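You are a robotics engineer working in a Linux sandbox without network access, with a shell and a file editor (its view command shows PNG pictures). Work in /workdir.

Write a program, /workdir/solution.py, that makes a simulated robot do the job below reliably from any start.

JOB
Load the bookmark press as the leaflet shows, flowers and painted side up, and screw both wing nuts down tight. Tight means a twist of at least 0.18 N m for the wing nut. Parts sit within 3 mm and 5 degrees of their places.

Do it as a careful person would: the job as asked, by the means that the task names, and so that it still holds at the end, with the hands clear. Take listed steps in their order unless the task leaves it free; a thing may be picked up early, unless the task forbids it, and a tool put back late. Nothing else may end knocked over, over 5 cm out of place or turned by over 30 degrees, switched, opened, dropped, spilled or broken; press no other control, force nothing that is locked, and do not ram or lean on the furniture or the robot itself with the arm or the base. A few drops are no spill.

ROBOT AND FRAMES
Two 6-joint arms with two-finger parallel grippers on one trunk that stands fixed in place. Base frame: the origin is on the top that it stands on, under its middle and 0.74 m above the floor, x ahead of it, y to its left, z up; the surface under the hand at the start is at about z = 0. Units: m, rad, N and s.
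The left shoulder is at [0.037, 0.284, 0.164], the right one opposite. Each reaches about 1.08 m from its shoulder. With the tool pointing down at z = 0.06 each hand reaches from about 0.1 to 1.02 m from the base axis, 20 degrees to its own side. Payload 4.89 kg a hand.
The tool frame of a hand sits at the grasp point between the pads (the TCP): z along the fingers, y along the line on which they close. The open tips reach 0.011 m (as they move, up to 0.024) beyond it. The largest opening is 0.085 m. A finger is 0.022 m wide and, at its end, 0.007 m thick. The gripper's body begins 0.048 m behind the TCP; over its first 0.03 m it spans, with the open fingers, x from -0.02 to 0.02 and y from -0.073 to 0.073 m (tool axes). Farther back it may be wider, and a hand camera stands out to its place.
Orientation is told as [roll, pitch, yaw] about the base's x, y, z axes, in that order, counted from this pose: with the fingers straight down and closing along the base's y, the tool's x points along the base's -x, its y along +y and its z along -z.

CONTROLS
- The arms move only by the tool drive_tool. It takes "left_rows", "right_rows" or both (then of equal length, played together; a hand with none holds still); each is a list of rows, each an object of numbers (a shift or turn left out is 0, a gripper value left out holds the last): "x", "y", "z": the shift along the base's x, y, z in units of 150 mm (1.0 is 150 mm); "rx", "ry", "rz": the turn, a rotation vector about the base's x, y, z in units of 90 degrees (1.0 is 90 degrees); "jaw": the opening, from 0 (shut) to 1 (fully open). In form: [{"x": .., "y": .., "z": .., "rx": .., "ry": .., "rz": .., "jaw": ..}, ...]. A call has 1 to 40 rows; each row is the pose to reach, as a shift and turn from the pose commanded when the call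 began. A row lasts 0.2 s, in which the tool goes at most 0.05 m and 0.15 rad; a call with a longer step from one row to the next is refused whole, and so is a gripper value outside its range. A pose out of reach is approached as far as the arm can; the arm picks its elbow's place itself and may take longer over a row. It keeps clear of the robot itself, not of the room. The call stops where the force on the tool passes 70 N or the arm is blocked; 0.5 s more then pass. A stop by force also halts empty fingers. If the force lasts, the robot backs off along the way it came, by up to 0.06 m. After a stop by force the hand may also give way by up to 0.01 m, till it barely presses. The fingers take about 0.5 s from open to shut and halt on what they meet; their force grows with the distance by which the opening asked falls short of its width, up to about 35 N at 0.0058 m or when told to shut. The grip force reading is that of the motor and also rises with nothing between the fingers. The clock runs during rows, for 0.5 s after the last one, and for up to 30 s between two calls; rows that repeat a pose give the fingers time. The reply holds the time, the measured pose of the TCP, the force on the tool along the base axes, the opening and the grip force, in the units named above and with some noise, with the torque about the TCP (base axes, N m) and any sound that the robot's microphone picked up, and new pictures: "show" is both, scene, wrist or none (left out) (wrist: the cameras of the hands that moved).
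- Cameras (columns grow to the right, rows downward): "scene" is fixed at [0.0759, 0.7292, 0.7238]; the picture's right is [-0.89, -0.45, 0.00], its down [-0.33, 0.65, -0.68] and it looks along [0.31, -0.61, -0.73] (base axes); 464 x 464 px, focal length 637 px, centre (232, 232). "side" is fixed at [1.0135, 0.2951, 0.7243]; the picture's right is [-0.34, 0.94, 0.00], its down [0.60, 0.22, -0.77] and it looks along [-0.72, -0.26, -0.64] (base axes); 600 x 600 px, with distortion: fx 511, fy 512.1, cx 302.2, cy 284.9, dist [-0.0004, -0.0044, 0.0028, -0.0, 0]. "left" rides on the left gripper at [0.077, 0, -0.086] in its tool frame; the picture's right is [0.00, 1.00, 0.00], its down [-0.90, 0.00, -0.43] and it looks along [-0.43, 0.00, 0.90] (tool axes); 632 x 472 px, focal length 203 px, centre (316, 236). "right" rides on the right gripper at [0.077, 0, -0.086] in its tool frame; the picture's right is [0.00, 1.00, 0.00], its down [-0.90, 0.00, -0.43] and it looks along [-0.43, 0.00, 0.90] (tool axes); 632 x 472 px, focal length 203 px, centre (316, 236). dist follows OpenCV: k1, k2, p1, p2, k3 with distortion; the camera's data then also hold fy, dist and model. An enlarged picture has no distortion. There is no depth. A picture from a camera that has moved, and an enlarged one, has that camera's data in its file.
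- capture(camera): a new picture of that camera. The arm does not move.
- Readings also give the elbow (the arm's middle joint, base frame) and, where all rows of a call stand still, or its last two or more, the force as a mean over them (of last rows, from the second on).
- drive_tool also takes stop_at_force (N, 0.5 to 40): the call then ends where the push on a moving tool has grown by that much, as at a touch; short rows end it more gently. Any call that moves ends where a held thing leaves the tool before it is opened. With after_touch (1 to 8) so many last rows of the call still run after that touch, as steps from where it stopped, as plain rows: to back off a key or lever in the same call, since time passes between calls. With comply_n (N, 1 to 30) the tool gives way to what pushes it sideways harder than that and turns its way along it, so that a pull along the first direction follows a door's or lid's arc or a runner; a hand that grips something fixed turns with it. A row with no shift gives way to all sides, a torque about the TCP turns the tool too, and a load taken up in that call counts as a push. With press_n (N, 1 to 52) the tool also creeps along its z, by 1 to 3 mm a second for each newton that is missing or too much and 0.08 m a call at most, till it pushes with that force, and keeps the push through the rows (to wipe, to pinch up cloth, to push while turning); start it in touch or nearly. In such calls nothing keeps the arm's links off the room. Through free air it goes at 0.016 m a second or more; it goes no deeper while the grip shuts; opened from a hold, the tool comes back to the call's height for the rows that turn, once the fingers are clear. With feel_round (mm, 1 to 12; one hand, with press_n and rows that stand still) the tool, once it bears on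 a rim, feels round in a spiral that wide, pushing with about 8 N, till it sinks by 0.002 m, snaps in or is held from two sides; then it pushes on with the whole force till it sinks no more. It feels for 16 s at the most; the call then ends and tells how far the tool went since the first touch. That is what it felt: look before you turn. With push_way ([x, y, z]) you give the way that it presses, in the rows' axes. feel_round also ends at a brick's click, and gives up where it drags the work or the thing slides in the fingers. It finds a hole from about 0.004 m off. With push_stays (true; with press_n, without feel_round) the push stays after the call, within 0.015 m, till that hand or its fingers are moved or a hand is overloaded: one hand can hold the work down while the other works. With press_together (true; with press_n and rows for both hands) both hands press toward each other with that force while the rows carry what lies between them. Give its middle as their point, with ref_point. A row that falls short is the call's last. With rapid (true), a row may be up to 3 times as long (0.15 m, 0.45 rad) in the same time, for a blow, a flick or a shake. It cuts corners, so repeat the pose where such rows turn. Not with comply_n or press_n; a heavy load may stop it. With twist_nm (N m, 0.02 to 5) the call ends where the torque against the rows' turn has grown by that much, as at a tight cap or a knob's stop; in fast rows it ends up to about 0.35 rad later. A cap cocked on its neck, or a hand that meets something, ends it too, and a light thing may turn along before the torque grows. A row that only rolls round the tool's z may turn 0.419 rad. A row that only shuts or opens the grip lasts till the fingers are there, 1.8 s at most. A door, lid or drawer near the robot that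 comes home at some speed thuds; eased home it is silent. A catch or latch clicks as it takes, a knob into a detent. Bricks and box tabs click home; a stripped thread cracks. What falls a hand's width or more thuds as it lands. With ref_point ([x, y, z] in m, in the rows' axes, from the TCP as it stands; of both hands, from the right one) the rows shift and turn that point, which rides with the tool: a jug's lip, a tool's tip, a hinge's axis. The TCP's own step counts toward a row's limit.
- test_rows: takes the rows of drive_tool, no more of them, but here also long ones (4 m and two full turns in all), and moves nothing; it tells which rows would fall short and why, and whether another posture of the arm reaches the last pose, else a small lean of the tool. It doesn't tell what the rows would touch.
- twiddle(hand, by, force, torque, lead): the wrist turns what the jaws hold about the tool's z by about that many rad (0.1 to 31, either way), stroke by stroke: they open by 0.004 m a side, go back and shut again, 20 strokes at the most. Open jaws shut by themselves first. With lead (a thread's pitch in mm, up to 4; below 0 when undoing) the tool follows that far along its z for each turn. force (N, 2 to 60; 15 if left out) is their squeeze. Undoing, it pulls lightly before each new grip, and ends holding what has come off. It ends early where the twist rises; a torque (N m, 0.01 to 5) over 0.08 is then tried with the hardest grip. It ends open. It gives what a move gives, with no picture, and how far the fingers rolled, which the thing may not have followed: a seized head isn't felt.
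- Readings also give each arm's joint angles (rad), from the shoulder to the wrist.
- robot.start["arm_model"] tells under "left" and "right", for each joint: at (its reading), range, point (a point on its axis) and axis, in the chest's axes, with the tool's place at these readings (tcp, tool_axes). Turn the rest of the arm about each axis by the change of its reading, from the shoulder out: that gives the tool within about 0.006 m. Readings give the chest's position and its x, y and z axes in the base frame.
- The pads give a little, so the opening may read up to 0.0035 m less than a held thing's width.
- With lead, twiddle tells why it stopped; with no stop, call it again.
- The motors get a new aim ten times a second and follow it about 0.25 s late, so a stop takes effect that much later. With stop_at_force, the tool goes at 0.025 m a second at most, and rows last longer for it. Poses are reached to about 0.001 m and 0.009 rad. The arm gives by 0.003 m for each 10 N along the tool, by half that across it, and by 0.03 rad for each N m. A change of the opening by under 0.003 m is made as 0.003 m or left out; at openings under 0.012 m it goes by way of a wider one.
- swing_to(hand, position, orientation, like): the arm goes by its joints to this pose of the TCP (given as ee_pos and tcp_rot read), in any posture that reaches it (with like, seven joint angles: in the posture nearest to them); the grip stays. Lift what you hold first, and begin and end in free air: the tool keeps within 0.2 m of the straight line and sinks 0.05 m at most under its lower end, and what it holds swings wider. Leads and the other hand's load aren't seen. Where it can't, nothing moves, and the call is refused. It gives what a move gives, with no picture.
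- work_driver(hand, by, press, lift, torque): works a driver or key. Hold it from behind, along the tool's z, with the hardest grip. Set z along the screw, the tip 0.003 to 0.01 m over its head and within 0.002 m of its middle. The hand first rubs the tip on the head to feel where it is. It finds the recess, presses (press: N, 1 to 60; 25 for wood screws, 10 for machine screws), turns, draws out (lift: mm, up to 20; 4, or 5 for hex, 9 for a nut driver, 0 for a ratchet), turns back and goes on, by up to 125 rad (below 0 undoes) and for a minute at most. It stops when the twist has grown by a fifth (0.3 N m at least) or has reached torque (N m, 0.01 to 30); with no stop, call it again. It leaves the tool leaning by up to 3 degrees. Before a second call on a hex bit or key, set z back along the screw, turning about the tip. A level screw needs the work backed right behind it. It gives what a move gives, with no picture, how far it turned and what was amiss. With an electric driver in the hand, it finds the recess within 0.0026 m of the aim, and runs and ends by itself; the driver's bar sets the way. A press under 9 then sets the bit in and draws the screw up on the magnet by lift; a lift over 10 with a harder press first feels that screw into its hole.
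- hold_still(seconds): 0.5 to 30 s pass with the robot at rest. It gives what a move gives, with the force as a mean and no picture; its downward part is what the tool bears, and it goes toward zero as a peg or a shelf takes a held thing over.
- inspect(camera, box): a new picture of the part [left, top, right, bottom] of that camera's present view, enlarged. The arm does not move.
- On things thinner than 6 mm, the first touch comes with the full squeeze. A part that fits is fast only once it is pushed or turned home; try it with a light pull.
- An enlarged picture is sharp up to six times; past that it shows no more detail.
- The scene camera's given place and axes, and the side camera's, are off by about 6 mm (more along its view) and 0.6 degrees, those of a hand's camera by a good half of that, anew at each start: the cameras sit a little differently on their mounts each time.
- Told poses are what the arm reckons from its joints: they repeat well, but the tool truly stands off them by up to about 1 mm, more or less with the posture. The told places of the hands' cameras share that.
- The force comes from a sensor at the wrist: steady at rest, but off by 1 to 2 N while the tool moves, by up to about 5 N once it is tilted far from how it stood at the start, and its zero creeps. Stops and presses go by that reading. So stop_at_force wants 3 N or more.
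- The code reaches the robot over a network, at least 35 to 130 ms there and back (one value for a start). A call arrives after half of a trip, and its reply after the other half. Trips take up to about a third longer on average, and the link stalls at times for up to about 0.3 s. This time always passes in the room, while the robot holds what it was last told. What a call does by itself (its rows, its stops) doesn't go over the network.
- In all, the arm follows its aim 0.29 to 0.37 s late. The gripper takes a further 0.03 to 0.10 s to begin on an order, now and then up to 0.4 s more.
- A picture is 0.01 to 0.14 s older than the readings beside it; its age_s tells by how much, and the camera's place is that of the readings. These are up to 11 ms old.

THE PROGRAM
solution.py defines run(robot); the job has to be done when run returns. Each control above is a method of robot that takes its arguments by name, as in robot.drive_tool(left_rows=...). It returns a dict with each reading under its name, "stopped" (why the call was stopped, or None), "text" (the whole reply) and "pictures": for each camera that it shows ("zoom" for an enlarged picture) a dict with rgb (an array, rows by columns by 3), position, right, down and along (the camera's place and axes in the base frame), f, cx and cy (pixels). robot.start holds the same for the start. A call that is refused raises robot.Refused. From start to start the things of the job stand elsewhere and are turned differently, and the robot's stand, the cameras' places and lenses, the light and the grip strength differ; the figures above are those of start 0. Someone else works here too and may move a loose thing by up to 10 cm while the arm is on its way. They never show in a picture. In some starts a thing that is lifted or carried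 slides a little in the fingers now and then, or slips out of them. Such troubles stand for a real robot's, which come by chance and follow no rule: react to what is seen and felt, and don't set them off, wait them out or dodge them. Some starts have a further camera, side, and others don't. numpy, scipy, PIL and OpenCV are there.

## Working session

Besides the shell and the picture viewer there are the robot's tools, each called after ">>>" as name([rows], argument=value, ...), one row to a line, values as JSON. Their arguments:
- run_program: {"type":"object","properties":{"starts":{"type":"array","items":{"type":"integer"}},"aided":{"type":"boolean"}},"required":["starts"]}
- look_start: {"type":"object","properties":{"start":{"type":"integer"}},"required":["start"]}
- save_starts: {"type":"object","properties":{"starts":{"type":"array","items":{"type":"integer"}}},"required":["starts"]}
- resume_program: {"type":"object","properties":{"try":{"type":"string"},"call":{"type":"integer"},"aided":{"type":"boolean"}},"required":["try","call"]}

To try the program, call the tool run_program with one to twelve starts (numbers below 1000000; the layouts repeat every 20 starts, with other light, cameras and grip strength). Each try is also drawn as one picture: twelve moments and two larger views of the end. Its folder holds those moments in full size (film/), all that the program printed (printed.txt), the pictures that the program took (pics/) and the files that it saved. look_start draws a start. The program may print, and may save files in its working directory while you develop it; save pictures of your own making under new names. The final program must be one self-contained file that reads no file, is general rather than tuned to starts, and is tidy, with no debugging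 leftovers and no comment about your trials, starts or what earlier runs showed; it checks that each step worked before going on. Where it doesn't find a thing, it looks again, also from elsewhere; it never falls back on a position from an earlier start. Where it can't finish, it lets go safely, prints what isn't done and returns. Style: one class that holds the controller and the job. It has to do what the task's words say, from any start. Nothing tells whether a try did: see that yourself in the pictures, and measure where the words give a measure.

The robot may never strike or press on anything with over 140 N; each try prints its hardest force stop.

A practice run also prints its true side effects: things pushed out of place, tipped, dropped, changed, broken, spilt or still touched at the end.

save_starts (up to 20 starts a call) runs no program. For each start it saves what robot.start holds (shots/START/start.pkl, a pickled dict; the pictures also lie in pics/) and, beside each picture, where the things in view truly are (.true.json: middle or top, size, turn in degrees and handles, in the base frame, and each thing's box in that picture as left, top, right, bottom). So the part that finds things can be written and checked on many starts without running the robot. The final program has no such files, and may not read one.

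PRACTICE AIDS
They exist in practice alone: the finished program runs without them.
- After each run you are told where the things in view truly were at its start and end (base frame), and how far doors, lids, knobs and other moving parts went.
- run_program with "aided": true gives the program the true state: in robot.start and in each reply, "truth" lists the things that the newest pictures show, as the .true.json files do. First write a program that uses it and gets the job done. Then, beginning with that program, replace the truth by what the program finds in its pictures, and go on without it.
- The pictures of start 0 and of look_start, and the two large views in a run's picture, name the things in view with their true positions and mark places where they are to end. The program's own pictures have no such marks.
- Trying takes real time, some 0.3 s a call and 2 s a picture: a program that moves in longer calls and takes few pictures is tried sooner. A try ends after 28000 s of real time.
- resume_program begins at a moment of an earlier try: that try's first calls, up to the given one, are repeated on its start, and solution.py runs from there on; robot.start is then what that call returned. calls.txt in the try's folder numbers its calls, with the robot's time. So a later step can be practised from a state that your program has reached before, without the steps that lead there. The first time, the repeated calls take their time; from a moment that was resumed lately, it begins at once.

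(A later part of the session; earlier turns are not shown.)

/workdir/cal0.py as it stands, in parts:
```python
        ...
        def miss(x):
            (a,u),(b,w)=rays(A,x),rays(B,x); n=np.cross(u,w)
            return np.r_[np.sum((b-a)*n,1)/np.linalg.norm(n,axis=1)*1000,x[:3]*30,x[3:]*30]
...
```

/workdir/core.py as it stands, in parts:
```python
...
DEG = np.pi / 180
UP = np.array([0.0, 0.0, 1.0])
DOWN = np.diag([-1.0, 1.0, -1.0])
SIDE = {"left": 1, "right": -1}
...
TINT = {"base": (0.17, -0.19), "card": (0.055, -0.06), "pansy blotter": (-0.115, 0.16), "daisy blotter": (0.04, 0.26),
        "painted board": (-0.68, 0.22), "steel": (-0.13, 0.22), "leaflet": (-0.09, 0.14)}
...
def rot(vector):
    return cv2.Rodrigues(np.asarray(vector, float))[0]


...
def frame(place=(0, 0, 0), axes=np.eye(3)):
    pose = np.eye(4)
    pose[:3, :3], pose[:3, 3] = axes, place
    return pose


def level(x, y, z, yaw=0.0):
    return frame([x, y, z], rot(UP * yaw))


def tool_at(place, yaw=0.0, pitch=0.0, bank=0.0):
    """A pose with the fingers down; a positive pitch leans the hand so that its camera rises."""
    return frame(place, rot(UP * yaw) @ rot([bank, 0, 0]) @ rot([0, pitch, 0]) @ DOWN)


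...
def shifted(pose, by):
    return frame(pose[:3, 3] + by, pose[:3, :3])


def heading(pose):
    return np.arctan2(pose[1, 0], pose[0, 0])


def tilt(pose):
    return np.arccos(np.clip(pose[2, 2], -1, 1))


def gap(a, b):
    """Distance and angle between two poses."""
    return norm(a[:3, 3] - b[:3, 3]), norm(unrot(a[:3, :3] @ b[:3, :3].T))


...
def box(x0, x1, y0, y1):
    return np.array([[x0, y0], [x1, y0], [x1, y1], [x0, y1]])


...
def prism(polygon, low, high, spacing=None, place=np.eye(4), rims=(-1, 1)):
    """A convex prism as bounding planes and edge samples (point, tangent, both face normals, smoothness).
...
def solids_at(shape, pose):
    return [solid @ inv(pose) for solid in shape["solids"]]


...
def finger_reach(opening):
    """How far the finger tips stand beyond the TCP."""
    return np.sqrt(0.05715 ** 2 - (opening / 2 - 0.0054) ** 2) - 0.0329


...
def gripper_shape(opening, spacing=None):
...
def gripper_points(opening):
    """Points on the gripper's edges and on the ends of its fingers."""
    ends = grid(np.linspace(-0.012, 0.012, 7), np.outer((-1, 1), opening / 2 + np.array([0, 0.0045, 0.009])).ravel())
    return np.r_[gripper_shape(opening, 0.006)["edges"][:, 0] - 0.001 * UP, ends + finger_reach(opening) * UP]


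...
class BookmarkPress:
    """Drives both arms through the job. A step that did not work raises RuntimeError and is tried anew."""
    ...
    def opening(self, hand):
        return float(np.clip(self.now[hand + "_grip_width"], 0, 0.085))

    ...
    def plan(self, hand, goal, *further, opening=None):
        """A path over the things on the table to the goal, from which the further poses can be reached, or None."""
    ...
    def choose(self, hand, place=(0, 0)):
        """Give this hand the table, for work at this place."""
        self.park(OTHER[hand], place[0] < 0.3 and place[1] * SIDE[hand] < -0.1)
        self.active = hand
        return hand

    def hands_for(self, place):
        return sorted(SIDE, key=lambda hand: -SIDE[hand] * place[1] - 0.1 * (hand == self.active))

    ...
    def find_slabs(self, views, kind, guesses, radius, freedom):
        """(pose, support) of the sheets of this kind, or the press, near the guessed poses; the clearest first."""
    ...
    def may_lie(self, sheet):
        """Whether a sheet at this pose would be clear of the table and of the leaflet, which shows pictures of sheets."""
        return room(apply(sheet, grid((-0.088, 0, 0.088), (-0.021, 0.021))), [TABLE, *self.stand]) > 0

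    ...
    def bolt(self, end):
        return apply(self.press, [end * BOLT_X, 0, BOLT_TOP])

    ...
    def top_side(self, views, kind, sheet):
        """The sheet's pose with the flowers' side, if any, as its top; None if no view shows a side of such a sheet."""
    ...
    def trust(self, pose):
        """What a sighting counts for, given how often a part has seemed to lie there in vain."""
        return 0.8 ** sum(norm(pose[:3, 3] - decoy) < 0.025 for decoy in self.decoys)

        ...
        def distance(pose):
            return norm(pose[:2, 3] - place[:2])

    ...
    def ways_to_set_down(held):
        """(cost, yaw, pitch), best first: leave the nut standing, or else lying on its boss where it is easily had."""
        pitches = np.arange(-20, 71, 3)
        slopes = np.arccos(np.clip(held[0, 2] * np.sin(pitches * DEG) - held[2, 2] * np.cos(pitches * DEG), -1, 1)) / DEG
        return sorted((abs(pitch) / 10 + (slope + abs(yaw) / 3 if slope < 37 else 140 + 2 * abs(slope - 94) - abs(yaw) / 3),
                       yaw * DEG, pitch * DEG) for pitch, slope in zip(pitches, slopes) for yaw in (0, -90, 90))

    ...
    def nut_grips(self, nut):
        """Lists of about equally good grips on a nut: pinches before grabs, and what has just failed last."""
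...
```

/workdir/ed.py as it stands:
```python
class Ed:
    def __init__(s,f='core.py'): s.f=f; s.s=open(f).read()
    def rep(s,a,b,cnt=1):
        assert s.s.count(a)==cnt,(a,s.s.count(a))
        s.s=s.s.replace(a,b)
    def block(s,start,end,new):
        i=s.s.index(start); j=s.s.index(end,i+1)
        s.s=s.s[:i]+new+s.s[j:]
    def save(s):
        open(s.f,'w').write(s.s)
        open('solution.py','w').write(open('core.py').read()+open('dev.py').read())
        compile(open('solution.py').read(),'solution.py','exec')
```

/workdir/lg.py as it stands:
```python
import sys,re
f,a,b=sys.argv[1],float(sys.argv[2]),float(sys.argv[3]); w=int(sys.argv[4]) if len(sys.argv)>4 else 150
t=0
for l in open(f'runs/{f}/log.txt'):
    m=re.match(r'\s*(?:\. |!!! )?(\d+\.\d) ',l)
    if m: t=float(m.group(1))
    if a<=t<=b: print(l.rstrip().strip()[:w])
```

>>> resume_program(try="041_start215", call=150, aided=true)

```text
start 215: the program ran to its end; ended at 466 s after 145 calls; force stops 0; side effects: none; picture: runs/046_start215/film.png
truly, at the start (base frame, m): bookmark press base middle [0.273, 0.019, 0.031], turned 37.0 degrees; corrugated card middle [0.371, 0.247, 0.021], turned 2.0 degrees; pansy blotter middle [0.368, -0.319, 0.022], turned 4.0 degrees; corrugated card middle [0.362, -0.235, 0.021], turned 4.0 degrees; daisy blotter middle [0.365, 0.415, 0.022], turned 2.0 degrees; corrugated card middle [0.368, 0.331, 0.021], turned 2.0 degrees; painted press board middle [0.357, -0.152, 0.025], turned 4.0 degrees; wing nut middle [0.423, 0.473, 0.007], turned -22.0 degrees; wing nut middle [0.213, -0.34, 0.016], turned -10.0 degrees; bookmark press leaflet middle [0.597, 0.019, 0.133], turned -91.0 degrees; blotter rest board middle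 [0.329, -0.238, 0.01], turned -86.0 degrees; bud vase middle [0.85, 0.0, 0.067], turned 0.0 degrees; card rest board middle [0.335, 0.33, 0.01], turned -88.0 degrees
truly, at the end (base frame, m): bookmark press base middle [0.273, 0.019, 0.031], turned 37.0 degrees; corrugated card middle [0.371, 0.247, 0.021], turned 2.0 degrees; pansy blotter middle [0.273, 0.019, 0.027], turned 37.0 degrees; corrugated card middle [0.273, 0.019, 0.022], turned 37.0 degrees; daisy blotter middle [0.365, 0.415, 0.022], turned 2.0 degrees; corrugated card middle [0.368, 0.331, 0.021], turned 2.0 degrees; painted press board middle [0.357, -0.152, 0.025], turned 4.0 degrees; wing nut middle [0.423, 0.473, 0.007], turned -22.0 degrees; wing nut middle [0.215, -0.34, 0.016], turned -10.0 degrees; bookmark press leaflet middle [0.597, 0.019, 0.133], turned -91.0 degrees; blotter rest board middle [0.329, -0.238, 0.01], turned -86.0 degrees; card rest board middle [0.335, 0.33, 0.01], turned -88.0 degrees
312 take_stock: the press was not found; 401 lay: the pansy blotter has to be laid flat
```

```bash
cd /workdir && python3 lg.py 046_start215 310 470 190 | grep -v "find_slabs\|see_held\|see_bolt"; ls runs/046_start215/film | head -20
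```

```text
!!! 312.1 take_stock the press was not found
press [273.0 19.0 0.0 h37.0 t0.0] {'card': ['[368.1 331.5 23.0 h1.9 t0.0]', '[370.9 247.5 23.0 h1.9 t0.0]'], 'pansy blotter': [], 'daisy blotter': ['[365.3 415.6 24.0 h1.9 t0.0]'], 'painted 
312.1 lay pansy blotter
TINT seated pansy blotter [(46, 0.287, 0.296, 0.24)]
330.4 find_sheet pansy blotter
spot None 0.0
TINT spot_sheet pansy blotter [(46, 0.021, 0.057, 0.0), (46, 0.045, 0.273, 0.26)]
spot [282.2 3.7 52.5 h31.2 t89.6] 0.72
-> find_sheet  [282.2 3.7 52.5 h31.2 t89.6]
362.4 take_by_faces pansy blotter [282.2 3.7 52.5 h31.2 t89.6]
. 391.7 {'stop_at_force': 3}  [0.2805, 0.0059, 0.092] -2.599 F [0.0, 0.3, -0.3] Mz 0.03 w 0.0213 []
HOLD 0.0048 10.9 8.1
-> take_by_faces  True
!!! 401.1 lay the pansy blotter has to be laid flat
402.1 put_back right
. 411.2 {'stop_at_force': 3} row 26 (right hand): F by as mu [0.3671, -0.3054, 0.0725] -3.072 F [2.3, 1.4, -0.6] Mz -0.18 w 0.0048 []
414.0 lay pansy blotter
414.0 find_sheet pansy blotter
TRUTH pansy blotter (0.368, -0.32, 0.022) 4.0 0
TRUTH corrugated card (0.273, 0.019, 0.022) 37.0 0
TINT spot_sheet pansy blotter [(46, 0.014, 0.795, 0.65), (46, 0.011, 0.814, 0.72)]
spot [368.3 -320.2 24.0 h4.1 t0.0] 0.73
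-> find_sheet  [368.3 -320.2 24.0 h4.1 t0.0]
427.6 take_sheet pansy blotter [368.3 -320.2 24.0 h4.1 t0.0]
. 440.9 {'stop_at_force': 3}  [0.3764, -0.3198, 0.034] 0.077 F [0.0, 0.1, -0.3] Mz 0.03 w 0.0639 []
HOLD 0.0559 38.0 3.1
-> take_sheet  (right [8.0 0.0 11.6 h-179.6 t179.8])
445.1 slip_on right pansy blotter [8.0 0.0 11.6 h-179.6 t179.8]
TRUTH pansy blotter (0.273, 0.02, 0.074) 37.0 0
. 460.1 {'stop_at_force': 4}  [0.2792, 0.0245, 0.071] 0.663 F [-0.1, -0.1, 0.1] Mz 0.03 w 0.0559 []
. 462.8 {'stop_at_force': 6}  [0.2791, 0.0242, 0.0452] 0.655 F [0.4, -0.2, -0.1] Mz 0.03 w 0.0559 []
TRUTH pansy blotter (0.273, 0.019, 0.031) 37.0 0
TRUTH pansy blotter (0.273, 0.019, 0.027) 37.0 0
TINT seated pansy blotter [(46, 0.01, 0.879, 0.7)]
-> seated  True
mount {'left': [79.9, -4.4, -88.5], 'right': [74.9, -0.5, -86.6]} boards ['[334.8 330.4 -0.0 h1.9 t0.0]', '[328.9 -237.5 -0.0 h3.8 t0.0]'] leaflet [498.0 26.0 0.0 h0.0 t0.0] cpu 51.462773088
00_0s.png
01_21s.png
02_51s.png
03_82s.png
04_112s.png
05_144s.png
06_179s.png
07_215s.png
08_255s.png
09_304s.png
10_400s.png
11_466s.png
```

View /workdir/runs/046_start215/film.png

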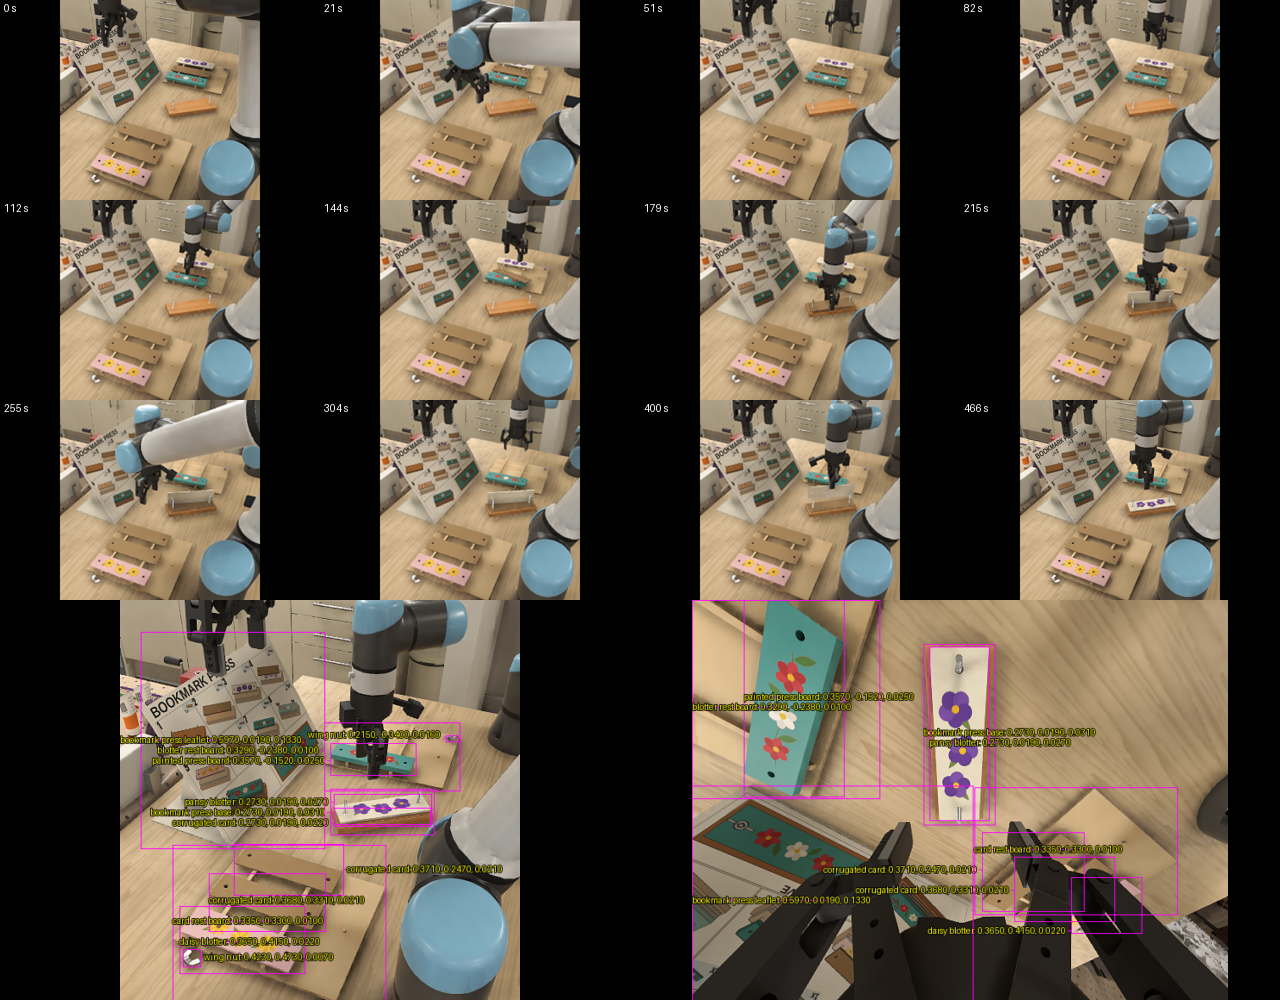

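```bash
cd /workdir && cp dev.py dev_edge.py && cp dev_plain.py dev.py && cp core.py v/core_046.py && awk 'length>120{print NR": "$0}' core.py; python3 -m pyflakes core.py 2>&1 | head -3; python3 - <<'EOF'
import re,ast
s=open('/workdir/core.py').read()
t=ast.parse(s)
names=[n.name for n in ast.walk(t) if isinstance(n,ast.FunctionDef)]+[x.id for n in t.body if isinstance(n,ast.Assign) for tt in n.targets for x in ast.walk(tt) if isinstance(x,ast.Name)]
names+=list(set(re.findall(r'self\.(\w+) =',s)))
print([n for n in names if len(re.findall(r'\b'+n+r'\b',s))<2])
EOF
```

```text
236:                   prism(box(-0.02, 0.02, min(half, 0.01 + opening / 5), half + 0.03), -0.09, tip - 0.04, spacing, mirror)]
431:         self.load = {}            # hand: the widths of what it holds, its pose in the tool's frame and where it may rest
448:         return frame(self.now[hand + "_ee_pos"], Rotation.from_euler("xyz", self.now[hand + "_tcp_rot"]).as_matrix() @ DOWN)
484:         fingers = [[0, s * (half + 0.005), z, radius] for s in (-1, 1) for z, radius in ((0.005, 0.009), (-0.02, 0.013))]
486:         body += [[0, 0, z, 0.038] for z in (-0.095, -0.125, -0.16, -0.2)] + [[0, 0, -0.242, 0.058], [0.072, 0, -0.1, 0.03]]
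600:         """Give way to the force on the hand, first upward and then sideways, so that it does not spring when it opens."""
613:         rests = [tool_at([0.13, 0.15 * side, 0.64], -70 * DEG * side)] + [tool_at([0.38, 0.33 * side, 0.45])] * (not tucked)
628:         held, openings = inv(self.pose(hand)) @ part, np.arange(max(0, widths[0] - 0.003), self.opening(hand) - 0.003, 0.0034)
693:                 "camera": tool @ self.mount[hand], "solids": solids_at(gripper_shape(self.opening(hand)), tool) + self.stand}
742:         return self.find_slabs(views, kind, [level(*middle, yaw * DEG) @ lean for yaw in range(-87, 91, 3)], radius, freedom)
745:         """Whether a sheet at this pose would be clear of the table and of the leaflet, which shows pictures of sheets."""
896:         """The sheet's pose, made exactly level if it seems to lie flat on the table, on a rest board or on the rails."""
928:             return self.may_lie(pose) and afloat < 0.012 and face is not None and (support > 0.56 or tilt(face) < 75 * DEG)
939:         for pose, support in sorted(found, key=lambda sheet: distance(sheet[0]) - 0.3 * sheet[1] * self.trust(sheet[0])):
946:         """The pose of the sheet in work, looked for where it was last and, unless it shows clearly, all over the table."""
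1016:             path = self.plan(self.choose(hand, place), shifted(tool, 0.03 * UP), tool, shifted(tool, shift), opening=0.012)
1164:         """Whether a sheet of this kind that was left at the press lies face up on the stack with the bolts through it."""
1205:                 grey, count = grey + valid * np.exp(-0.5 * (norm(tints - TINT["steel"], axis=2) / 0.1) ** 2), count + valid
1270:         slopes = np.arccos(np.clip(held[0, 2] * np.sin(pitches * DEG) - held[2, 2] * np.cos(pitches * DEG), -1, 1)) / DEG
1271:         return sorted((abs(pitch) / 10 + (slope + abs(yaw) / 3 if slope < 37 else 140 + 2 * abs(slope - 94) - abs(yaw) / 3),
1280:             axes = tool_at([0, 0, 0], heading(nut) + (90 * side + skew) * DEG, pitch * DEG, roll - np.clip(roll, -0.35, 0.35))
1317:                 failed = sum(gap(tool, miss)[0] < 0.015 and abs(tool[:3, 1] @ miss[:3, 1]) > 0.8 for miss in self.misses)
1324:         for hand, tool in itertools.chain(*(itertools.product(self.hands_for(place), grips) for grips in self.nut_grips(nut))):
1505:             perched = [end for end in (-1, 1) if norm((nut[:3, 3] - self.bolt(end))[:2]) < 0.003 and tilt(nut) < 8 * DEG]
python3.13: No module named pyflakes
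['__init__']
```

```bash
cd /workdir && cat > e1.py <<'EOF'
from ed import Ed
e=Ed()
e.rep('''        parts += [prism(box(-0.012, 0.012, half, half + 0.009), tip - 0.04, tip + 0.001, spacing, mirror),
                  prism(box(-0.012, 0.012, half + 0.005, half + 0.016), tip - 0.04, tip - 0.008, spacing, mirror),
                  prism(box(-0.02, 0.02, min(half, 0.01 + opening / 5), half + 0.03), -0.09, tip - 0.04, spacing, mirror)]
''','''        parts += [prism(box(-0.012, 0.012, half, half + 0.009), root, tip + 0.001, spacing, mirror),
                  prism(box(-0.012, 0.012, half + 0.005, half + 0.016), root, tip - 0.008, spacing, mirror),
                  prism(box(-0.02, 0.02, min(half, 0.01 + opening / 5), half + 0.03), -0.09, root, spacing, mirror)]
''')
e.rep("    tip, half = finger_reach(opening), opening / 2\n","    tip, root, half = finger_reach(opening), finger_reach(opening) - 0.04, opening / 2\n")
e.rep("# hand: the widths of what it holds, its pose in the tool's frame and where it may rest","# hand: its part's widths, pose in the tool's frame and resting places")
e.rep('''        return frame(self.now[hand + "_ee_pos"], Rotation.from_euler("xyz", self.now[hand + "_tcp_rot"]).as_matrix() @ DOWN)
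''','''        turn = Rotation.from_euler("xyz", self.now[hand + "_tcp_rot"]).as_matrix()
        return frame(self.now[hand + "_ee_pos"], turn @ DOWN)
''')
e.rep("fingers = [[0, s * (half + 0.005), z, radius] for s in (-1, 1) for z, radius in","fingers = [[0, s * (half + 0.005), z, r] for s in (-1, 1) for z, r in")
e.rep('''        body += [[0, 0, z, 0.038] for z in (-0.095, -0.125, -0.16, -0.2)] + [[0, 0, -0.242, 0.058], [0.072, 0, -0.1, 0.03]]
        balls = np.array(fingers + body)
''','''        wrist = [[0, 0, z, 0.038] for z in (-0.095, -0.125, -0.16, -0.2)] + [[0, 0, -0.242, 0.058]]
        camera = [[0.072, 0, -0.1, 0.03]]
        balls = np.array(fingers + body + wrist + camera)
''')
e.rep("Give way to the force on the hand, first upward and then sideways, so that it does not spring when it opens.","Give way to the force on the hand, upward and then sideways, so that it does not spring when it opens.")
e.rep('''        side = SIDE[hand]
        rests = [tool_at([0.13, 0.15 * side, 0.64], -70 * DEG * side)] + [tool_at([0.38, 0.33 * side, 0.45])] * (not tucked)
''','''        rests = [tool_at([0.13, 0.15 * SIDE[hand], 0.64], -70 * DEG * SIDE[hand])]
        if not tucked:
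            rests.append(tool_at([0.38, 0.33 * SIDE[hand], 0.45]))
''')
e.rep('''        held, openings = inv(self.pose(hand)) @ part, np.arange(max(0, widths[0] - 0.003), self.opening(hand) - 0.003, 0.0034)
''','''        held = inv(self.pose(hand)) @ part
        openings = np.arange(max(0, widths[0] - 0.003), self.opening(hand) - 0.003, 0.0034)
''')
e.rep('''        tool = self.pose(hand)
        return {"hand": hand, "image": cv2.GaussianBlur(image, (0, 0), 0.6), "f": f, "centre": centre,
                "camera": tool @ self.mount[hand], "solids": solids_at(gripper_shape(self.opening(hand)), tool) + self.stand}
''','''        gripper = solids_at(gripper_shape(self.opening(hand)), self.pose(hand))
        return {"hand": hand, "image": cv2.GaussianBlur(image, (0, 0), 0.6), "f": f, "centre": centre,
                "camera": self.pose(hand) @ self.mount[hand], "solids": gripper + self.stand}
''')
e.rep('''        return self.find_slabs(views, kind, [level(*middle, yaw * DEG) @ lean for yaw in range(-87, 91, 3)], radius, freedom)
''','''        guesses = [level(*middle, yaw * DEG) @ lean for yaw in range(-87, 91, 3)]
        return self.find_slabs(views, kind, guesses, radius, freedom)
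''')
e.rep("Whether a sheet at this pose would be clear of the table and of the leaflet, which shows pictures of sheets.","Whether a sheet at this pose would be clear of the table and of the leaflet with its pictures of sheets.")
e.rep("The sheet's pose, made exactly level if it seems to lie flat on the table, on a rest board or on the rails.","The sheet's pose, made exactly level if it seems to lie flat on the table, a rest board or the rails.")
e.rep('''            face = self.top_side(views, kind, pose)
            return self.may_lie(pose) and afloat < 0.012 and face is not None and (support > 0.56 or tilt(face) < 75 * DEG)
''','''            face = self.top_side(views, kind, pose) if self.may_lie(pose) and afloat < 0.012 else None
            return face is not None and (support > 0.56 or tilt(face) < 75 * DEG)
''')
e.rep('''        for pose, support in sorted(found, key=lambda sheet: distance(sheet[0]) - 0.3 * sheet[1] * self.trust(sheet[0])):
''','''        found.sort(key=lambda match: distance(match[0]) - 0.3 * match[1] * self.trust(match[0]))
        for pose, support in found:
''')
e.rep("The pose of the sheet in work, looked for where it was last and, unless it shows clearly, all over the table.","The pose of the sheet in work, looked for where it was last and then all over the table.")
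e.rep('''            path = self.plan(self.choose(hand, place), shifted(tool, 0.03 * UP), tool, shifted(tool, shift), opening=0.012)
''','''            self.choose(hand, place)
            path = self.plan(hand, shifted(tool, 0.03 * UP), tool, shifted(tool, shift), opening=0.012)
''')
e.rep("Whether a sheet of this kind that was left at the press lies face up on the stack with the bolts through it.","Whether a sheet that was left at the press lies face up on the stack, with the bolts through it.")
e.rep('''                grey, count = grey + valid * np.exp(-0.5 * (norm(tints - TINT["steel"], axis=2) / 0.1) ** 2), count + valid
''','''                likeness = np.exp(-0.5 * (norm(tints - TINT["steel"], axis=2) / 0.1) ** 2)
                grey, count = grey + valid * likeness, count + valid
''')
e.block("        pitches = np.arange(-20, 71, 3)","    def nut_pinches",'''        ways = []
        for pitch, yaw in itertools.product(range(-20, 71, 3), (0, -90, 90)):
            slope = tilt(tool_at([0, 0, 0], 0, pitch * DEG) @ held) / DEG
            cost = slope + abs(yaw) / 3 if slope < 37 else 140 + 2 * abs(slope - 94) - abs(yaw) / 3
            ways.append((cost + abs(pitch) / 10, yaw * DEG, pitch * DEG))
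        return sorted(ways)

''')
e.rep('''            axes = tool_at([0, 0, 0], heading(nut) + (90 * side + skew) * DEG, pitch * DEG, roll - np.clip(roll, -0.35, 0.35))
''','''            yaw, bank = heading(nut) + (90 * side + skew) * DEG, roll - np.clip(roll, -0.35, 0.35)
            axes = tool_at([0, 0, 0], yaw, pitch * DEG, bank)
''')
e.rep("failed = sum(gap(tool, miss)[0] < 0.015 and abs(tool[:3, 1] @ miss[:3, 1]) > 0.8 for miss in self.misses)","failed = sum(gap(tool, old)[0] < 0.015 and abs(tool[:3, 1] @ old[:3, 1]) > 0.8 for old in self.misses)")
e.rep('''        for hand, tool in itertools.chain(*(itertools.product(self.hands_for(place), grips) for grips in self.nut_grips(nut))):
''','''        choices = [(hand, tool) for grips in self.nut_grips(nut) for hand in self.hands_for(place) for tool in grips]
        for hand, tool in choices:
''')
e.rep('''            perched = [end for end in (-1, 1) if norm((nut[:3, 3] - self.bolt(end))[:2]) < 0.003 and tilt(nut) < 8 * DEG]
            if perched:
''','''            perched = [end for end in (-1, 1) if self.off_bolt(nut, end) < 0.003 and tilt(nut) < 8 * DEG]
            if perched:
''')
e.rep('''norm((nut[:3, 3] - self.bolt(end))[:2]) > 0.002''','self.off_bolt(nut, end) > 0.002')
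e.rep('''norm((nut[:3, 3] - self.bolt(end))[:2]) < 0.005''','self.off_bolt(nut, end) < 0.005')
e.rep('''    def see_nut_on_bolt(self, end):''','''    def off_bolt(self, nut, end):
        return norm((nut[:3, 3] - self.bolt(end))[:2])

    def see_nut_on_bolt(self, end):''')
# mishaps
e.rep('''TABLE = np.array([[0, 0, 1, 0]])   # a solid is given by the planes that bound it
''','''TABLE = np.array([[0, 0, 1, 0]])       # a solid is given by the planes that bound it
MISHAPS = (RuntimeError, ValueError)   # a step did not work, or its pictures gave nothing to reckon with
''')
e.rep("contextlib.suppress(RuntimeError)","contextlib.suppress(*MISHAPS)",3)
e.rep("            except RuntimeError:\n","            except MISHAPS:\n")
e.rep("except RuntimeError as trouble","except MISHAPS as trouble",2)
e.save()
EOF
python3 e1.py && awk 'length>120{print NR": "$0}' core.py; python3 - <<'EOF'
import sys,importlib.util, numpy as np
sys.path.insert(0,'/workdir')
import core
sp=importlib.util.spec_from_file_location('old','/workdir/v/core_046.py'); old=importlib.util.module_from_spec(sp); sp.loader.exec_module(old)
rng=np.random.default_rng(0)
for _ in range(50):
    h=core.frame([0,0,0],core.rot(rng.normal(size=3)*2))
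    assert np.allclose(np.array(core.BookmarkPress.ways_to_set_down(h))[:,0],np.array(old.BookmarkPress.ways_to_set_down(h))[:,0])
assert np.allclose(core.gripper_points(0.04),old.gripper_points(0.04)); print('same')
EOF
cp core.py solution.py; wc -l solution.py
```

```text
same
1564 solution.py
```

>>> run_program(starts=[300,301,302,303,304,305,306,307,308,309])

```text
start 300: the program ran to its end; ended at 222 s after 156 calls; force stops 0; side effects: none; picture: runs/047_start300/film.png
truly, at the start (base frame, m): bookmark press base middle [0.322, 0.044, 0.031], turned 18.0 degrees; corrugated card middle [0.337, 0.252, 0.021], turned -7.0 degrees; pansy blotter middle [0.345, -0.341, 0.022], turned -2.0 degrees; corrugated card middle [0.349, -0.257, 0.021], turned -2.0 degrees; daisy blotter middle [0.358, 0.419, 0.022], turned -7.0 degrees; corrugated card middle [0.348, 0.335, 0.021], turned -7.0 degrees; painted press board middle [0.352, -0.173, 0.025], turned -2.0 degrees; wing nut middle [0.48, 0.139, 0.007], turned -33.0 degrees; wing nut middle [0.472, -0.039, 0.007], turned -117.0 degrees; bookmark press leaflet middle [0.614, 0.014, 0.133], turned -91.0 degrees; blotter rest board middle [0.316, -0.256, 0.01], turned -92.0 degrees; pencil sharpener crank middle [0.937, -0.21, 0.119], turned to -0.0 degrees (shut 0.0, open 360.0); pencil sharpener shavings tray middle [0.876, -0.21, 0.021], slid to 0.0 (shut 0.0, open 0.055); card rest board middle [0.315, 0.34, 0.01], turned -97.0 degrees; brush washer bowl middle [0.96, 0.202, 0.083], turned 90.0 degrees; brush washer scrub mat middle [0.96, 0.2, 0.057], turned to -0.0 degrees (shut 0.0, open 360.0)
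truly, at the end (base frame, m): bookmark press base middle [0.322, 0.044, 0.031], turned 18.0 degrees; corrugated card middle [0.337, 0.252, 0.021], turned -7.0 degrees; pansy blotter middle [0.345, -0.341, 0.022], turned -2.0 degrees; corrugated card middle [0.349, -0.257, 0.021], turned -2.0 degrees; daisy blotter middle [0.358, 0.419, 0.022], turned -7.0 degrees; corrugated card middle [0.348, 0.335, 0.021], turned -7.0 degrees; painted press board middle [0.352, -0.173, 0.025], turned -2.0 degrees; wing nut middle [0.48, 0.139, 0.007], turned -33.0 degrees; wing nut middle [0.472, -0.039, 0.007], turned -117.0 degrees; card rest board middle [0.315, 0.34, 0.01], turned -97.0 degrees
truly, parts that move: pencil sharpener crank turns from 0 (shut) to 360 (open) degrees: -0 at the start, -0 to -0 on the way, -0 at the end; pencil sharpener shavings tray slides from 0 (shut) to 55 (open) mm: 0 at the start, 0 to 0 on the way, 0 at the end; brush washer scrub mat turns from 0 (shut) to 360 (open) degrees: -0 at the start, -0 to -0 on the way, -0 at the end
Stopped: the left camera shows too few sheets to be calibrated.
Not done: lay the card, lay the pansy blotter, lay the card, lay the daisy blotter, lay the card, lay the painted board, screw a wing nut tight, screw a wing nut tight.

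start 301: the program ran to its end; ended at 1097 s after 806 calls; force stops 0; side effects: none; picture: runs/047_start301/film.png
truly, at the start (base frame, m): bookmark press base middle [0.302, 0.061, 0.031], turned -112.0 degrees; corrugated card middle [0.313, 0.275, 0.021], turned 0.0 degrees; pansy blotter middle [0.334, -0.338, 0.022], turned 4.0 degrees; corrugated card middle [0.329, -0.254, 0.021], turned 4.0 degrees; daisy blotter middle [0.314, 0.443, 0.022], turned 0.0 degrees; corrugated card middle [0.314, 0.359, 0.021], turned 0.0 degrees; painted press board middle [0.324, -0.17, 0.025], turned 4.0 degrees; wing nut middle [0.102, 0.225, 0.007], turned -131.0 degrees; wing nut middle [0.37, -0.081, 0.007], turned 98.0 degrees; brush washer plug middle [0.774, 0.2, 0.06], turned 90.0 degrees; brush washer cord middle [0.813, 0.195, 0.009]; brush washer bowl middle [0.91, 0.202, 0.083], turned 90.0 degrees; brush washer scrub mat middle [0.91, 0.2, 0.057], turned to -0.0 degrees (shut 0.0, open 360.0); paint palette middle [0.85, 0.43, 0.006], turned 12.0 degrees; bookmark press leaflet middle [0.563, 0.036, 0.133], turned -88.0 degrees; pencil sharpener crank middle [0.887, -0.21, 0.119], turned to -0.0 degrees (shut 0.0, open 360.0)
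truly, at the end (base frame, m): bookmark press base middle [0.303, 0.062, 0.031], turned -114.0 degrees; corrugated card middle [0.303, 0.062, 0.031], turned 66.0 degrees; pansy blotter middle [0.302, 0.062, 0.026], turned 66.0 degrees; corrugated card middle [0.303, 0.062, 0.022], turned 66.0 degrees; daisy blotter middle [0.303, 0.062, 0.035], turned 66.0 degrees; corrugated card middle [0.302, 0.062, 0.04], turned 66.0 degrees; painted press board middle [0.303, 0.062, 0.048], turned 66.0 degrees; wing nut middle [0.335, 0.133, 0.063], turned -46.0 degrees; wing nut middle [0.272, -0.009, 0.063], turned -40.0 degrees
truly, parts that move: brush washer scrub mat turns from 0 (shut) to 360 (open) degrees: -0 at the start, -0 to -0 on the way, -0 at the end; pencil sharpener crank turns from 0 (shut) to 360 (open) degrees: -0 at the start, -0 to -0 on the way, -0 at the end; mailer right inner wall turns from 90 (shut) to 0 (open) degrees: 0 at the start, 0 to 0 on the way, 0 at the end
The press is loaded and both wing nuts are tight.

start 302: the program ran to its end; ended at 1155 s after 803 calls; force stops 1, the hardest at 70 N; side effects: none; picture: runs/047_start302/film.png
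truly, at the start (base frame, m): bookmark press base middle [0.371, 0.034, 0.031], turned 104.0 degrees; corrugated card middle [0.349, 0.265, 0.021], turned -1.0 degrees; pansy blotter middle [0.388, -0.319, 0.022], turned 0.0 degrees; corrugated card middle [0.388, -0.235, 0.021], turned 0.0 degrees; daisy blotter middle [0.353, 0.433, 0.022], turned -1.0 degrees; corrugated card middle [0.351, 0.349, 0.021], turned -1.0 degrees; painted press board middle [0.388, -0.151, 0.025], turned 0.0 degrees; wing nut middle [0.396, 0.192, 0.007], turned -10.0 degrees; wing nut middle [0.193, -0.153, 0.007], turned -105.0 degrees; bookmark press leaflet middle [0.608, 0.044, 0.133], turned -90.0 degrees; brush washer bowl middle [0.96, 0.202, 0.083], turned 90.0 degrees; brush washer scrub mat middle [0.96, 0.2, 0.057], turned to -0.0 degrees (shut 0.0, open 360.0); bud vase middle [0.85, 0.0, 0.067], turned 0.0 degrees; pencil sharpener crank middle [0.937, -0.21, 0.119], turned to -0.0 degrees (shut 0.0, open 360.0); brush washer middle [0.979, 0.2, 0.026], turned 90.0 degrees; paint palette middle [0.9, 0.43, 0.006], turned 12.0 degrees
truly, at the end (base frame, m): bookmark press base middle [0.372, 0.034, 0.031], turned 103.0 degrees; corrugated card middle [0.372, 0.033, 0.031], turned -77.0 degrees; pansy blotter middle [0.372, 0.035, 0.026], turned -77.0 degrees; corrugated card middle [0.372, 0.035, 0.022], turned -77.0 degrees; daisy blotter middle [0.372, 0.033, 0.035], turned -77.0 degrees; corrugated card middle [0.371, 0.033, 0.04], turned -77.0 degrees; painted press board middle [0.371, 0.034, 0.048], turned -77.0 degrees; wing nut middle [0.355, 0.11, 0.063], turned -53.0 degrees; wing nut middle [0.39, -0.042, 0.063], turned -51.0 degrees; card rest board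 middle [0.318, 0.35, 0.01], turned -91.0 degrees
truly, parts that move: brush washer scrub mat turns from 0 (shut) to 360 (open) degrees: -0 at the start, -0 to -0 on the way, -0 at the end; pencil sharpener crank turns from 0 (shut) to 360 (open) degrees: -0 at the start, -0 to -0 on the way, -0 at the end
The press is loaded and both wing nuts are tight.

start 303: the program ran to its end; ended at 1003 s after 734 calls; force stops 0; side effects: none; picture: runs/047_start303/film.png
truly, at the start (base frame, m): bookmark press base middle [0.352, 0.046, 0.031], turned 134.0 degrees; corrugated card middle [0.337, 0.251, 0.021], turned 0.0 degrees; pansy blotter middle [0.379, -0.305, 0.022], turned 15.0 degrees; corrugated card middle [0.357, -0.224, 0.021], turned 15.0 degrees; daisy blotter middle [0.336, 0.419, 0.022], turned 0.0 degrees; corrugated card middle [0.336, 0.335, 0.021], turned 0.0 degrees; painted press board middle [0.335, -0.143, 0.025], turned 15.0 degrees; wing nut middle [0.171, 0.272, 0.016], turned -18.0 degrees; wing nut middle [0.162, -0.167, 0.016], turned -58.0 degrees; bookmark press leaflet middle [0.61, 0.073, 0.133], turned -89.0 degrees; pencil sharpener crank middle [0.937, -0.21, 0.119], turned to -0.0 degrees (shut 0.0, open 360.0); brush washer plug middle [0.824, 0.2, 0.06], turned 90.0 degrees; blotter rest board middle [0.325, -0.233, 0.01], turned -75.0 degrees; card rest board middle [0.303, 0.335, 0.01], turned -90.0 degrees
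truly, at the end (base frame, m): bookmark press base middle [0.354, 0.046, 0.031], turned 134.0 degrees; corrugated card middle [0.353, 0.046, 0.031], turned -46.0 degrees; pansy blotter middle [0.354, 0.046, 0.026], turned -46.0 degrees; corrugated card middle [0.353, 0.046, 0.022], turned -46.0 degrees; daisy blotter middle [0.353, 0.045, 0.035], turned -46.0 degrees; corrugated card middle [0.354, 0.046, 0.04], turned -46.0 degrees; painted press board middle [0.354, 0.045, 0.048], turned -46.0 degrees; wing nut middle [0.408, -0.011, 0.063], turned -45.0 degrees; wing nut middle [0.3, 0.102, 0.063], turned -47.0 degrees
truly, parts that move: pencil sharpener crank turns from 0 (shut) to 360 (open) degrees: -0 at the start, -0 to -0 on the way, -0 at the end
The press is loaded and both wing nuts are tight.

start 304: the program ran to its end; ended at 993 s after 730 calls; force stops 0; side effects: none; picture: runs/047_start304/film.png
truly, at the start (base frame, m): bookmark press base middle [0.368, 0.092, 0.031], turned -54.0 degrees; corrugated card middle [0.388, 0.251, 0.021], turned 0.0 degrees; pansy blotter middle [0.373, -0.318, 0.022], turned -3.0 degrees; corrugated card middle [0.378, -0.234, 0.021], turned -3.0 degrees; daisy blotter middle [0.388, 0.419, 0.022], turned 0.0 degrees; corrugated card middle [0.388, 0.335, 0.021], turned 0.0 degrees; painted press board middle [0.384, -0.15, 0.025], turned -3.0 degrees; wing nut middle [0.171, 0.224, 0.007], turned 10.0 degrees; wing nut middle [0.163, -0.176, 0.007], turned -170.0 degrees; bookmark press leaflet middle [0.607, 0.05, 0.133], turned -90.0 degrees; blotter rest board middle [0.346, -0.232, 0.01], turned -93.0 degrees; card rest board middle [0.355, 0.335, 0.01], turned -90.0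 degrees; brush washer plug middle [0.824, 0.2, 0.06], turned 90.0 degrees; brush washer cord middle [0.863, 0.195, 0.009]; bud vase middle [0.85, 0.0, 0.067], turned 0.0 degrees; pencil sharpener shavings tray middle [0.876, -0.21, 0.021], slid to 0.0 (shut 0.0, open 0.055)
truly, at the end (base frame, m): bookmark press base middle [0.365, 0.093, 0.031], turned -55.0 degrees; corrugated card middle [0.364, 0.093, 0.04], turned -55.0 degrees; pansy blotter middle [0.365, 0.093, 0.026], turned -55.0 degrees; corrugated card middle [0.365, 0.094, 0.022], turned -55.0 degrees; daisy blotter middle [0.364, 0.093, 0.035], turned -55.0 degrees; corrugated card middle [0.364, 0.093, 0.031], turned -55.0 degrees; painted press board middle [0.364, 0.093, 0.048], turned -55.0 degrees; wing nut middle [0.321, 0.157, 0.063], turned -50.0 degrees; wing nut middle [0.41, 0.029, 0.063], turned -43.0 degrees; card rest board middle [0.355, 0.335, 0.01], turned -90.0 degrees
truly, parts that move: pencil sharpener shavings tray slides from 0 (shut) to 55 (open) mm: 0 at the start, 0 to 0 on the way, 0 at the end; pencil sharpener crank turns from 0 (shut) to 360 (open) degrees: -0 at the start, -0 to -0 on the way, -0 at the end
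The press is loaded and both wing nuts are tight.

start 305: the program ran to its end; ended at 1061 s after 771 calls; force stops 0; side effects: none; picture: runs/047_start305/film.png
truly, at the start (base frame, m): bookmark press base middle [0.29, 0.061, 0.031], turned 159.0 degrees; corrugated card middle [0.371, 0.235, 0.021], turned 9.0 degrees; pansy blotter middle [0.375, -0.327, 0.022], turned 4.0 degrees; corrugated card middle [0.369, -0.243, 0.021], turned 4.0 degrees; daisy blotter middle [0.344, 0.401, 0.022], turned 9.0 degrees; corrugated card middle [0.358, 0.318, 0.021], turned 9.0 degrees; painted press board middle [0.362, -0.159, 0.025], turned 4.0 degrees; wing nut middle [0.384, 0.487, 0.007], turned 83.0 degrees; wing nut middle [0.219, -0.128, 0.011], turned 8.0 degrees; blotter rest board middle [0.336, -0.246, 0.01], turned -86.0 degrees; bookmark press leaflet middle [0.616, 0.008, 0.133], turned -91.0 degrees; brush washer bowl middle [0.96, 0.202, 0.083], turned 90.0 degrees; brush washer scrub mat middle [0.96, 0.2, 0.057], turned to -0.0 degrees (shut 0.0, open 360.0); bud vase middle [0.85, 0.0, 0.067], turned 0.0 degrees; card rest board middle [0.325, 0.313, 0.01], turned -81.0 degrees; paint palette middle [0.9, 0.43, 0.006], turned 12.0 degrees
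truly, at the end (base frame, m): bookmark press base middle [0.292, 0.062, 0.031], turned 158.0 degrees; corrugated card middle [0.292, 0.062, 0.04], turned -22.0 degrees; pansy blotter middle [0.292, 0.061, 0.026], turned -22.0 degrees; corrugated card middle [0.292, 0.062, 0.022], turned -22.0 degrees; daisy blotter middle [0.293, 0.062, 0.035], turned -22.0 degrees; corrugated card middle [0.292, 0.062, 0.031], turned -22.0 degrees; painted press board middle [0.292, 0.062, 0.048], turned -22.0 degrees; wing nut middle [0.22, 0.091, 0.063], turned -46.0 degrees; wing nut middle [0.365, 0.032, 0.063], turned -48.0 degrees; card rest board middle [0.325, 0.313, 0.01], turned -81.0 degrees
truly, parts that move: brush washer scrub mat turns from 0 (shut) to 360 (open) degrees: -0 at the start, -0 to -0 on the way, -0 at the end
The press is loaded and both wing nuts are tight.

start 306: the program ran to its end; ended at 1175 s after 806 calls; force stops 0; side effects: none; picture: runs/047_start306/film.png
truly, at the start (base frame, m): bookmark press base middle [0.324, -0.051, 0.031], turned 126.0 degrees; corrugated card middle [0.313, 0.173, 0.021], turned 1.0 degrees; pansy blotter middle [0.338, -0.419, 0.022], turned 0.0 degrees; corrugated card middle [0.338, -0.335, 0.021], turned 0.0 degrees; daisy blotter middle [0.311, 0.341, 0.022], turned 1.0 degrees; corrugated card middle [0.312, 0.257, 0.021], turned 1.0 degrees; painted press board middle [0.338, -0.251, 0.025], turned 0.0 degrees; wing nut middle [0.182, 0.004, 0.007], turned -53.0 degrees; wing nut middle [0.142, -0.227, 0.007], turned -46.0 degrees; bookmark press leaflet middle [0.569, -0.049, 0.133], turned -91.0 degrees; bud vase middle [0.8, -0.1, 0.067], turned 0.0 degrees;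 brush washer cord middle [0.813, 0.095, 0.009]; brush washer bowl middle [0.91, 0.102, 0.083], turned 90.0 degrees; brush washer scrub mat middle [0.91, 0.1, 0.057], turned to -0.0 degrees (shut 0.0, open 360.0)
truly, at the end (base frame, m): bookmark press base middle [0.324, -0.052, 0.031], turned 125.0 degrees; corrugated card middle [0.324, -0.053, 0.04], turned -55.0 degrees; pansy blotter middle [0.325, -0.052, 0.026], turned -55.0 degrees; corrugated card middle [0.324, -0.052, 0.022], turned -54.0 degrees; daisy blotter middle [0.324, -0.053, 0.035], turned -55.0 degrees; corrugated card middle [0.323, -0.052, 0.031], turned -55.0 degrees; painted press board middle [0.324, -0.052, 0.048], turned -55.0 degrees; wing nut middle [0.279, 0.011, 0.063], turned -46.0 degrees; wing nut middle [0.369, -0.116, 0.063], turned 132.0 degrees
truly, parts that move: brush washer scrub mat turns from 0 (shut) to 360 (open) degrees: -0 at the start, -0 to -0 on the way, -0 at the end
The press is loaded and both wing nuts are tight.

start 307: the program ran to its end; ended at 1150 s after 812 calls; force stops 0; side effects: none; picture: runs/047_start307/film.png
truly, at the start (base frame, m): bookmark press base middle [0.32, -0.042, 0.031], turned 108.0 degrees; corrugated card middle [0.375, 0.163, 0.021], turned -2.0 degrees; pansy blotter middle [0.366, -0.421, 0.022], turned -1.0 degrees; corrugated card middle [0.367, -0.337, 0.021], turned -1.0 degrees; daisy blotter middle [0.381, 0.331, 0.022], turned -2.0 degrees; corrugated card middle [0.378, 0.247, 0.021], turned -2.0 degrees; painted press board middle [0.369, -0.253, 0.025], turned -1.0 degrees; wing nut middle [0.24, 0.141, 0.015], turned 166.0 degrees; wing nut middle [0.315, -0.179, 0.007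], turned -7.0 degrees; bookmark press leaflet middle [0.607, -0.07, 0.133], turned -89.0 degrees; brush washer plug middle [0.824, 0.1, 0.06], turned 90.0 degrees; blotter rest board middle [0.334, -0.336, 0.01], turned -91.0 degrees; brush washer bowl middle [0.96, 0.102, 0.083], turned 90.0 degrees; brush washer scrub mat middle [0.96, 0.1, 0.057], turned to -0.0 degrees (shut 0.0, open 360.0); card rest board middle [0.345, 0.248, 0.01], turned -92.0 degrees; paint tube middle [0.94, -0.11, 0.064], turned 90.0 degrees
truly, at the end (base frame, m): bookmark press base middle [0.32, -0.041, 0.031], turned 105.0 degrees; corrugated card middle [0.32, -0.04, 0.04], turned -75.0 degrees; pansy blotter middle [0.32, -0.04, 0.026], turned -75.0 degrees; corrugated card middle [0.319, -0.041, 0.022], turned -75.0 degrees; daisy blotter middle [0.32, -0.04, 0.035], turned -75.0 degrees; corrugated card middle [0.32, -0.041, 0.031], turned -75.0 degrees; painted press board middle [0.319, -0.04, 0.048], turned -75.0 degrees; wing nut middle [0.299, 0.034, 0.063], turned -51.0 degrees; wing nut middle [0.34, -0.116, 0.063], turned 133.0 degrees; blotter rest board middle [0.334, -0.336, 0.01], turned -91.0 degrees
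truly, parts that move: brush washer scrub mat turns from 0 (shut) to 360 (open) degrees: -0 at the start, -0 to -0 on the way, -0 at the end
The press is loaded and both wing nuts are tight.

start 308: the program ran to its end; ended at 371 s after 299 calls; force stops 0; side effects: none; picture: runs/047_start308/film.png
truly, at the start (base frame, m): bookmark press base middle [0.261, -0.128, 0.031], turned -155.0 degrees; corrugated card middle [0.332, 0.104, 0.021], turned 6.0 degrees; pansy blotter middle [0.317, -0.481, 0.022], turned -6.0 degrees; corrugated card middle [0.325, -0.397, 0.021], turned -6.0 degrees; daisy blotter middle [0.316, 0.271, 0.022], turned 6.0 degrees; corrugated card middle [0.324, 0.187, 0.021], turned 6.0 degrees; painted press board middle [0.333, -0.313, 0.025], turned -6.0 degrees; wing nut middle [0.361, 0.004, 0.007], turned -10.0 degrees; wing nut middle [0.196, -0.42, 0.016], turned -82.0 degrees; bookmark press leaflet middle [0.568, -0.1, 0.133], turned -91.0 degrees; blotter rest board middle [0.292, -0.394, 0.01], turned -96.0 degrees; card rest board middle [0.291, 0.184, 0.01], turned -84.0 degrees
truly, at the end (base frame, m): bookmark press base middle [0.261, -0.128, 0.031], turned -155.0 degrees; corrugated card middle [0.261, -0.128, 0.031], turned 25.0 degrees; pansy blotter middle [0.262, -0.128, 0.026], turned 25.0 degrees; corrugated card middle [0.261, -0.128, 0.022], turned 24.0 degrees; daisy blotter middle [0.261, -0.129, 0.035], turned 25.0 degrees; corrugated card middle [0.261, -0.129, 0.04], turned 25.0 degrees; painted press board middle [0.333, -0.313, 0.025], turned -6.0 degrees; wing nut middle [0.361, 0.004, 0.007], turned -10.0 degrees; wing nut middle [0.196, -0.418, 0.016], turned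 -82.0 degrees; bookmark press leaflet middle [0.568, -0.1, 0.133], turned -91.0 degrees; blotter rest board middle [0.292, -0.394, 0.01], turned -96.0 degrees; card rest board middle [0.291, 0.184, 0.01], turned -84.0 degrees
truly, parts that move: pencil sharpener shavings tray slides from 0 (shut) to 55 (open) mm: 0 at the start, 0 to 0 on the way, 0 at the end
Stopped: the left hand has no clear way.
The hands are not parked: the left hand has no clear way.
Not done: lay the painted board, screw a wing nut tight, screw a wing nut tight.

start 309: the program ran to its end; ended at 1369 s after 990 calls; force stops 0; side effects: none; picture: runs/047_start309/film.png
truly, at the start (base frame, m): bookmark press base middle [0.27, -0.071, 0.031], turned -2.0 degrees; corrugated card middle [0.33, 0.154, 0.021], turned 2.0 degrees; pansy blotter middle [0.338, -0.419, 0.022], turned 0.0 degrees; corrugated card middle [0.338, -0.335, 0.021], turned 0.0 degrees; daisy blotter middle [0.325, 0.322, 0.022], turned 2.0 degrees; corrugated card middle [0.327, 0.238, 0.021], turned 2.0 degrees; painted press board middle [0.338, -0.251, 0.025], turned 0.0 degrees; wing nut middle [0.115, 0.159, 0.007], turned 87.0 degrees; wing nut middle [0.386, -0.481, 0.007], turned -144.0 degrees; bookmark press leaflet middle [0.557, -0.05, 0.133], turned -90.0 degrees; blotter rest board middle [0.305, -0.335, 0.01], turned -90.0 degrees; brush washer plug middle [0.774, 0.1, 0.06], turned 90.0 degrees; card rest board middle [0.294, 0.237, 0.01], turned -88.0 degrees; bud vase middle [0.8, -0.1, 0.067], turned 0.0 degrees; brush washer cord middle [0.813, 0.095, 0.009]; lid rest board middle [0.505, 0.05, -0.164], turned -90.0 degrees
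truly, at the end (base frame, m): bookmark press base middle [0.27, -0.068, 0.031], turned -3.0 degrees; corrugated card middle [0.27, -0.068, 0.04], turned -3.0 degrees; pansy blotter middle [0.27, -0.068, 0.026], turned -3.0 degrees; corrugated card middle [0.27, -0.068, 0.022], turned -3.0 degrees; daisy blotter middle [0.27, -0.069, 0.035], turned -3.0 degrees; corrugated card middle [0.27, -0.068, 0.031], turned -3.0 degrees; painted press board middle [0.27, -0.068, 0.048], turned -3.0 degrees; wing nut middle [0.192, -0.064, 0.063], turned -47.0 degrees; wing nut middle [0.348, -0.073, 0.063], turned -48.0 degrees
truly, parts that move: pencil sharpener shavings tray slides from 0 (shut) to 55 (open) mm: 0 at the start, 0 to 0 on the way, 0 at the end
The press is loaded and both wing nuts are tight.
```

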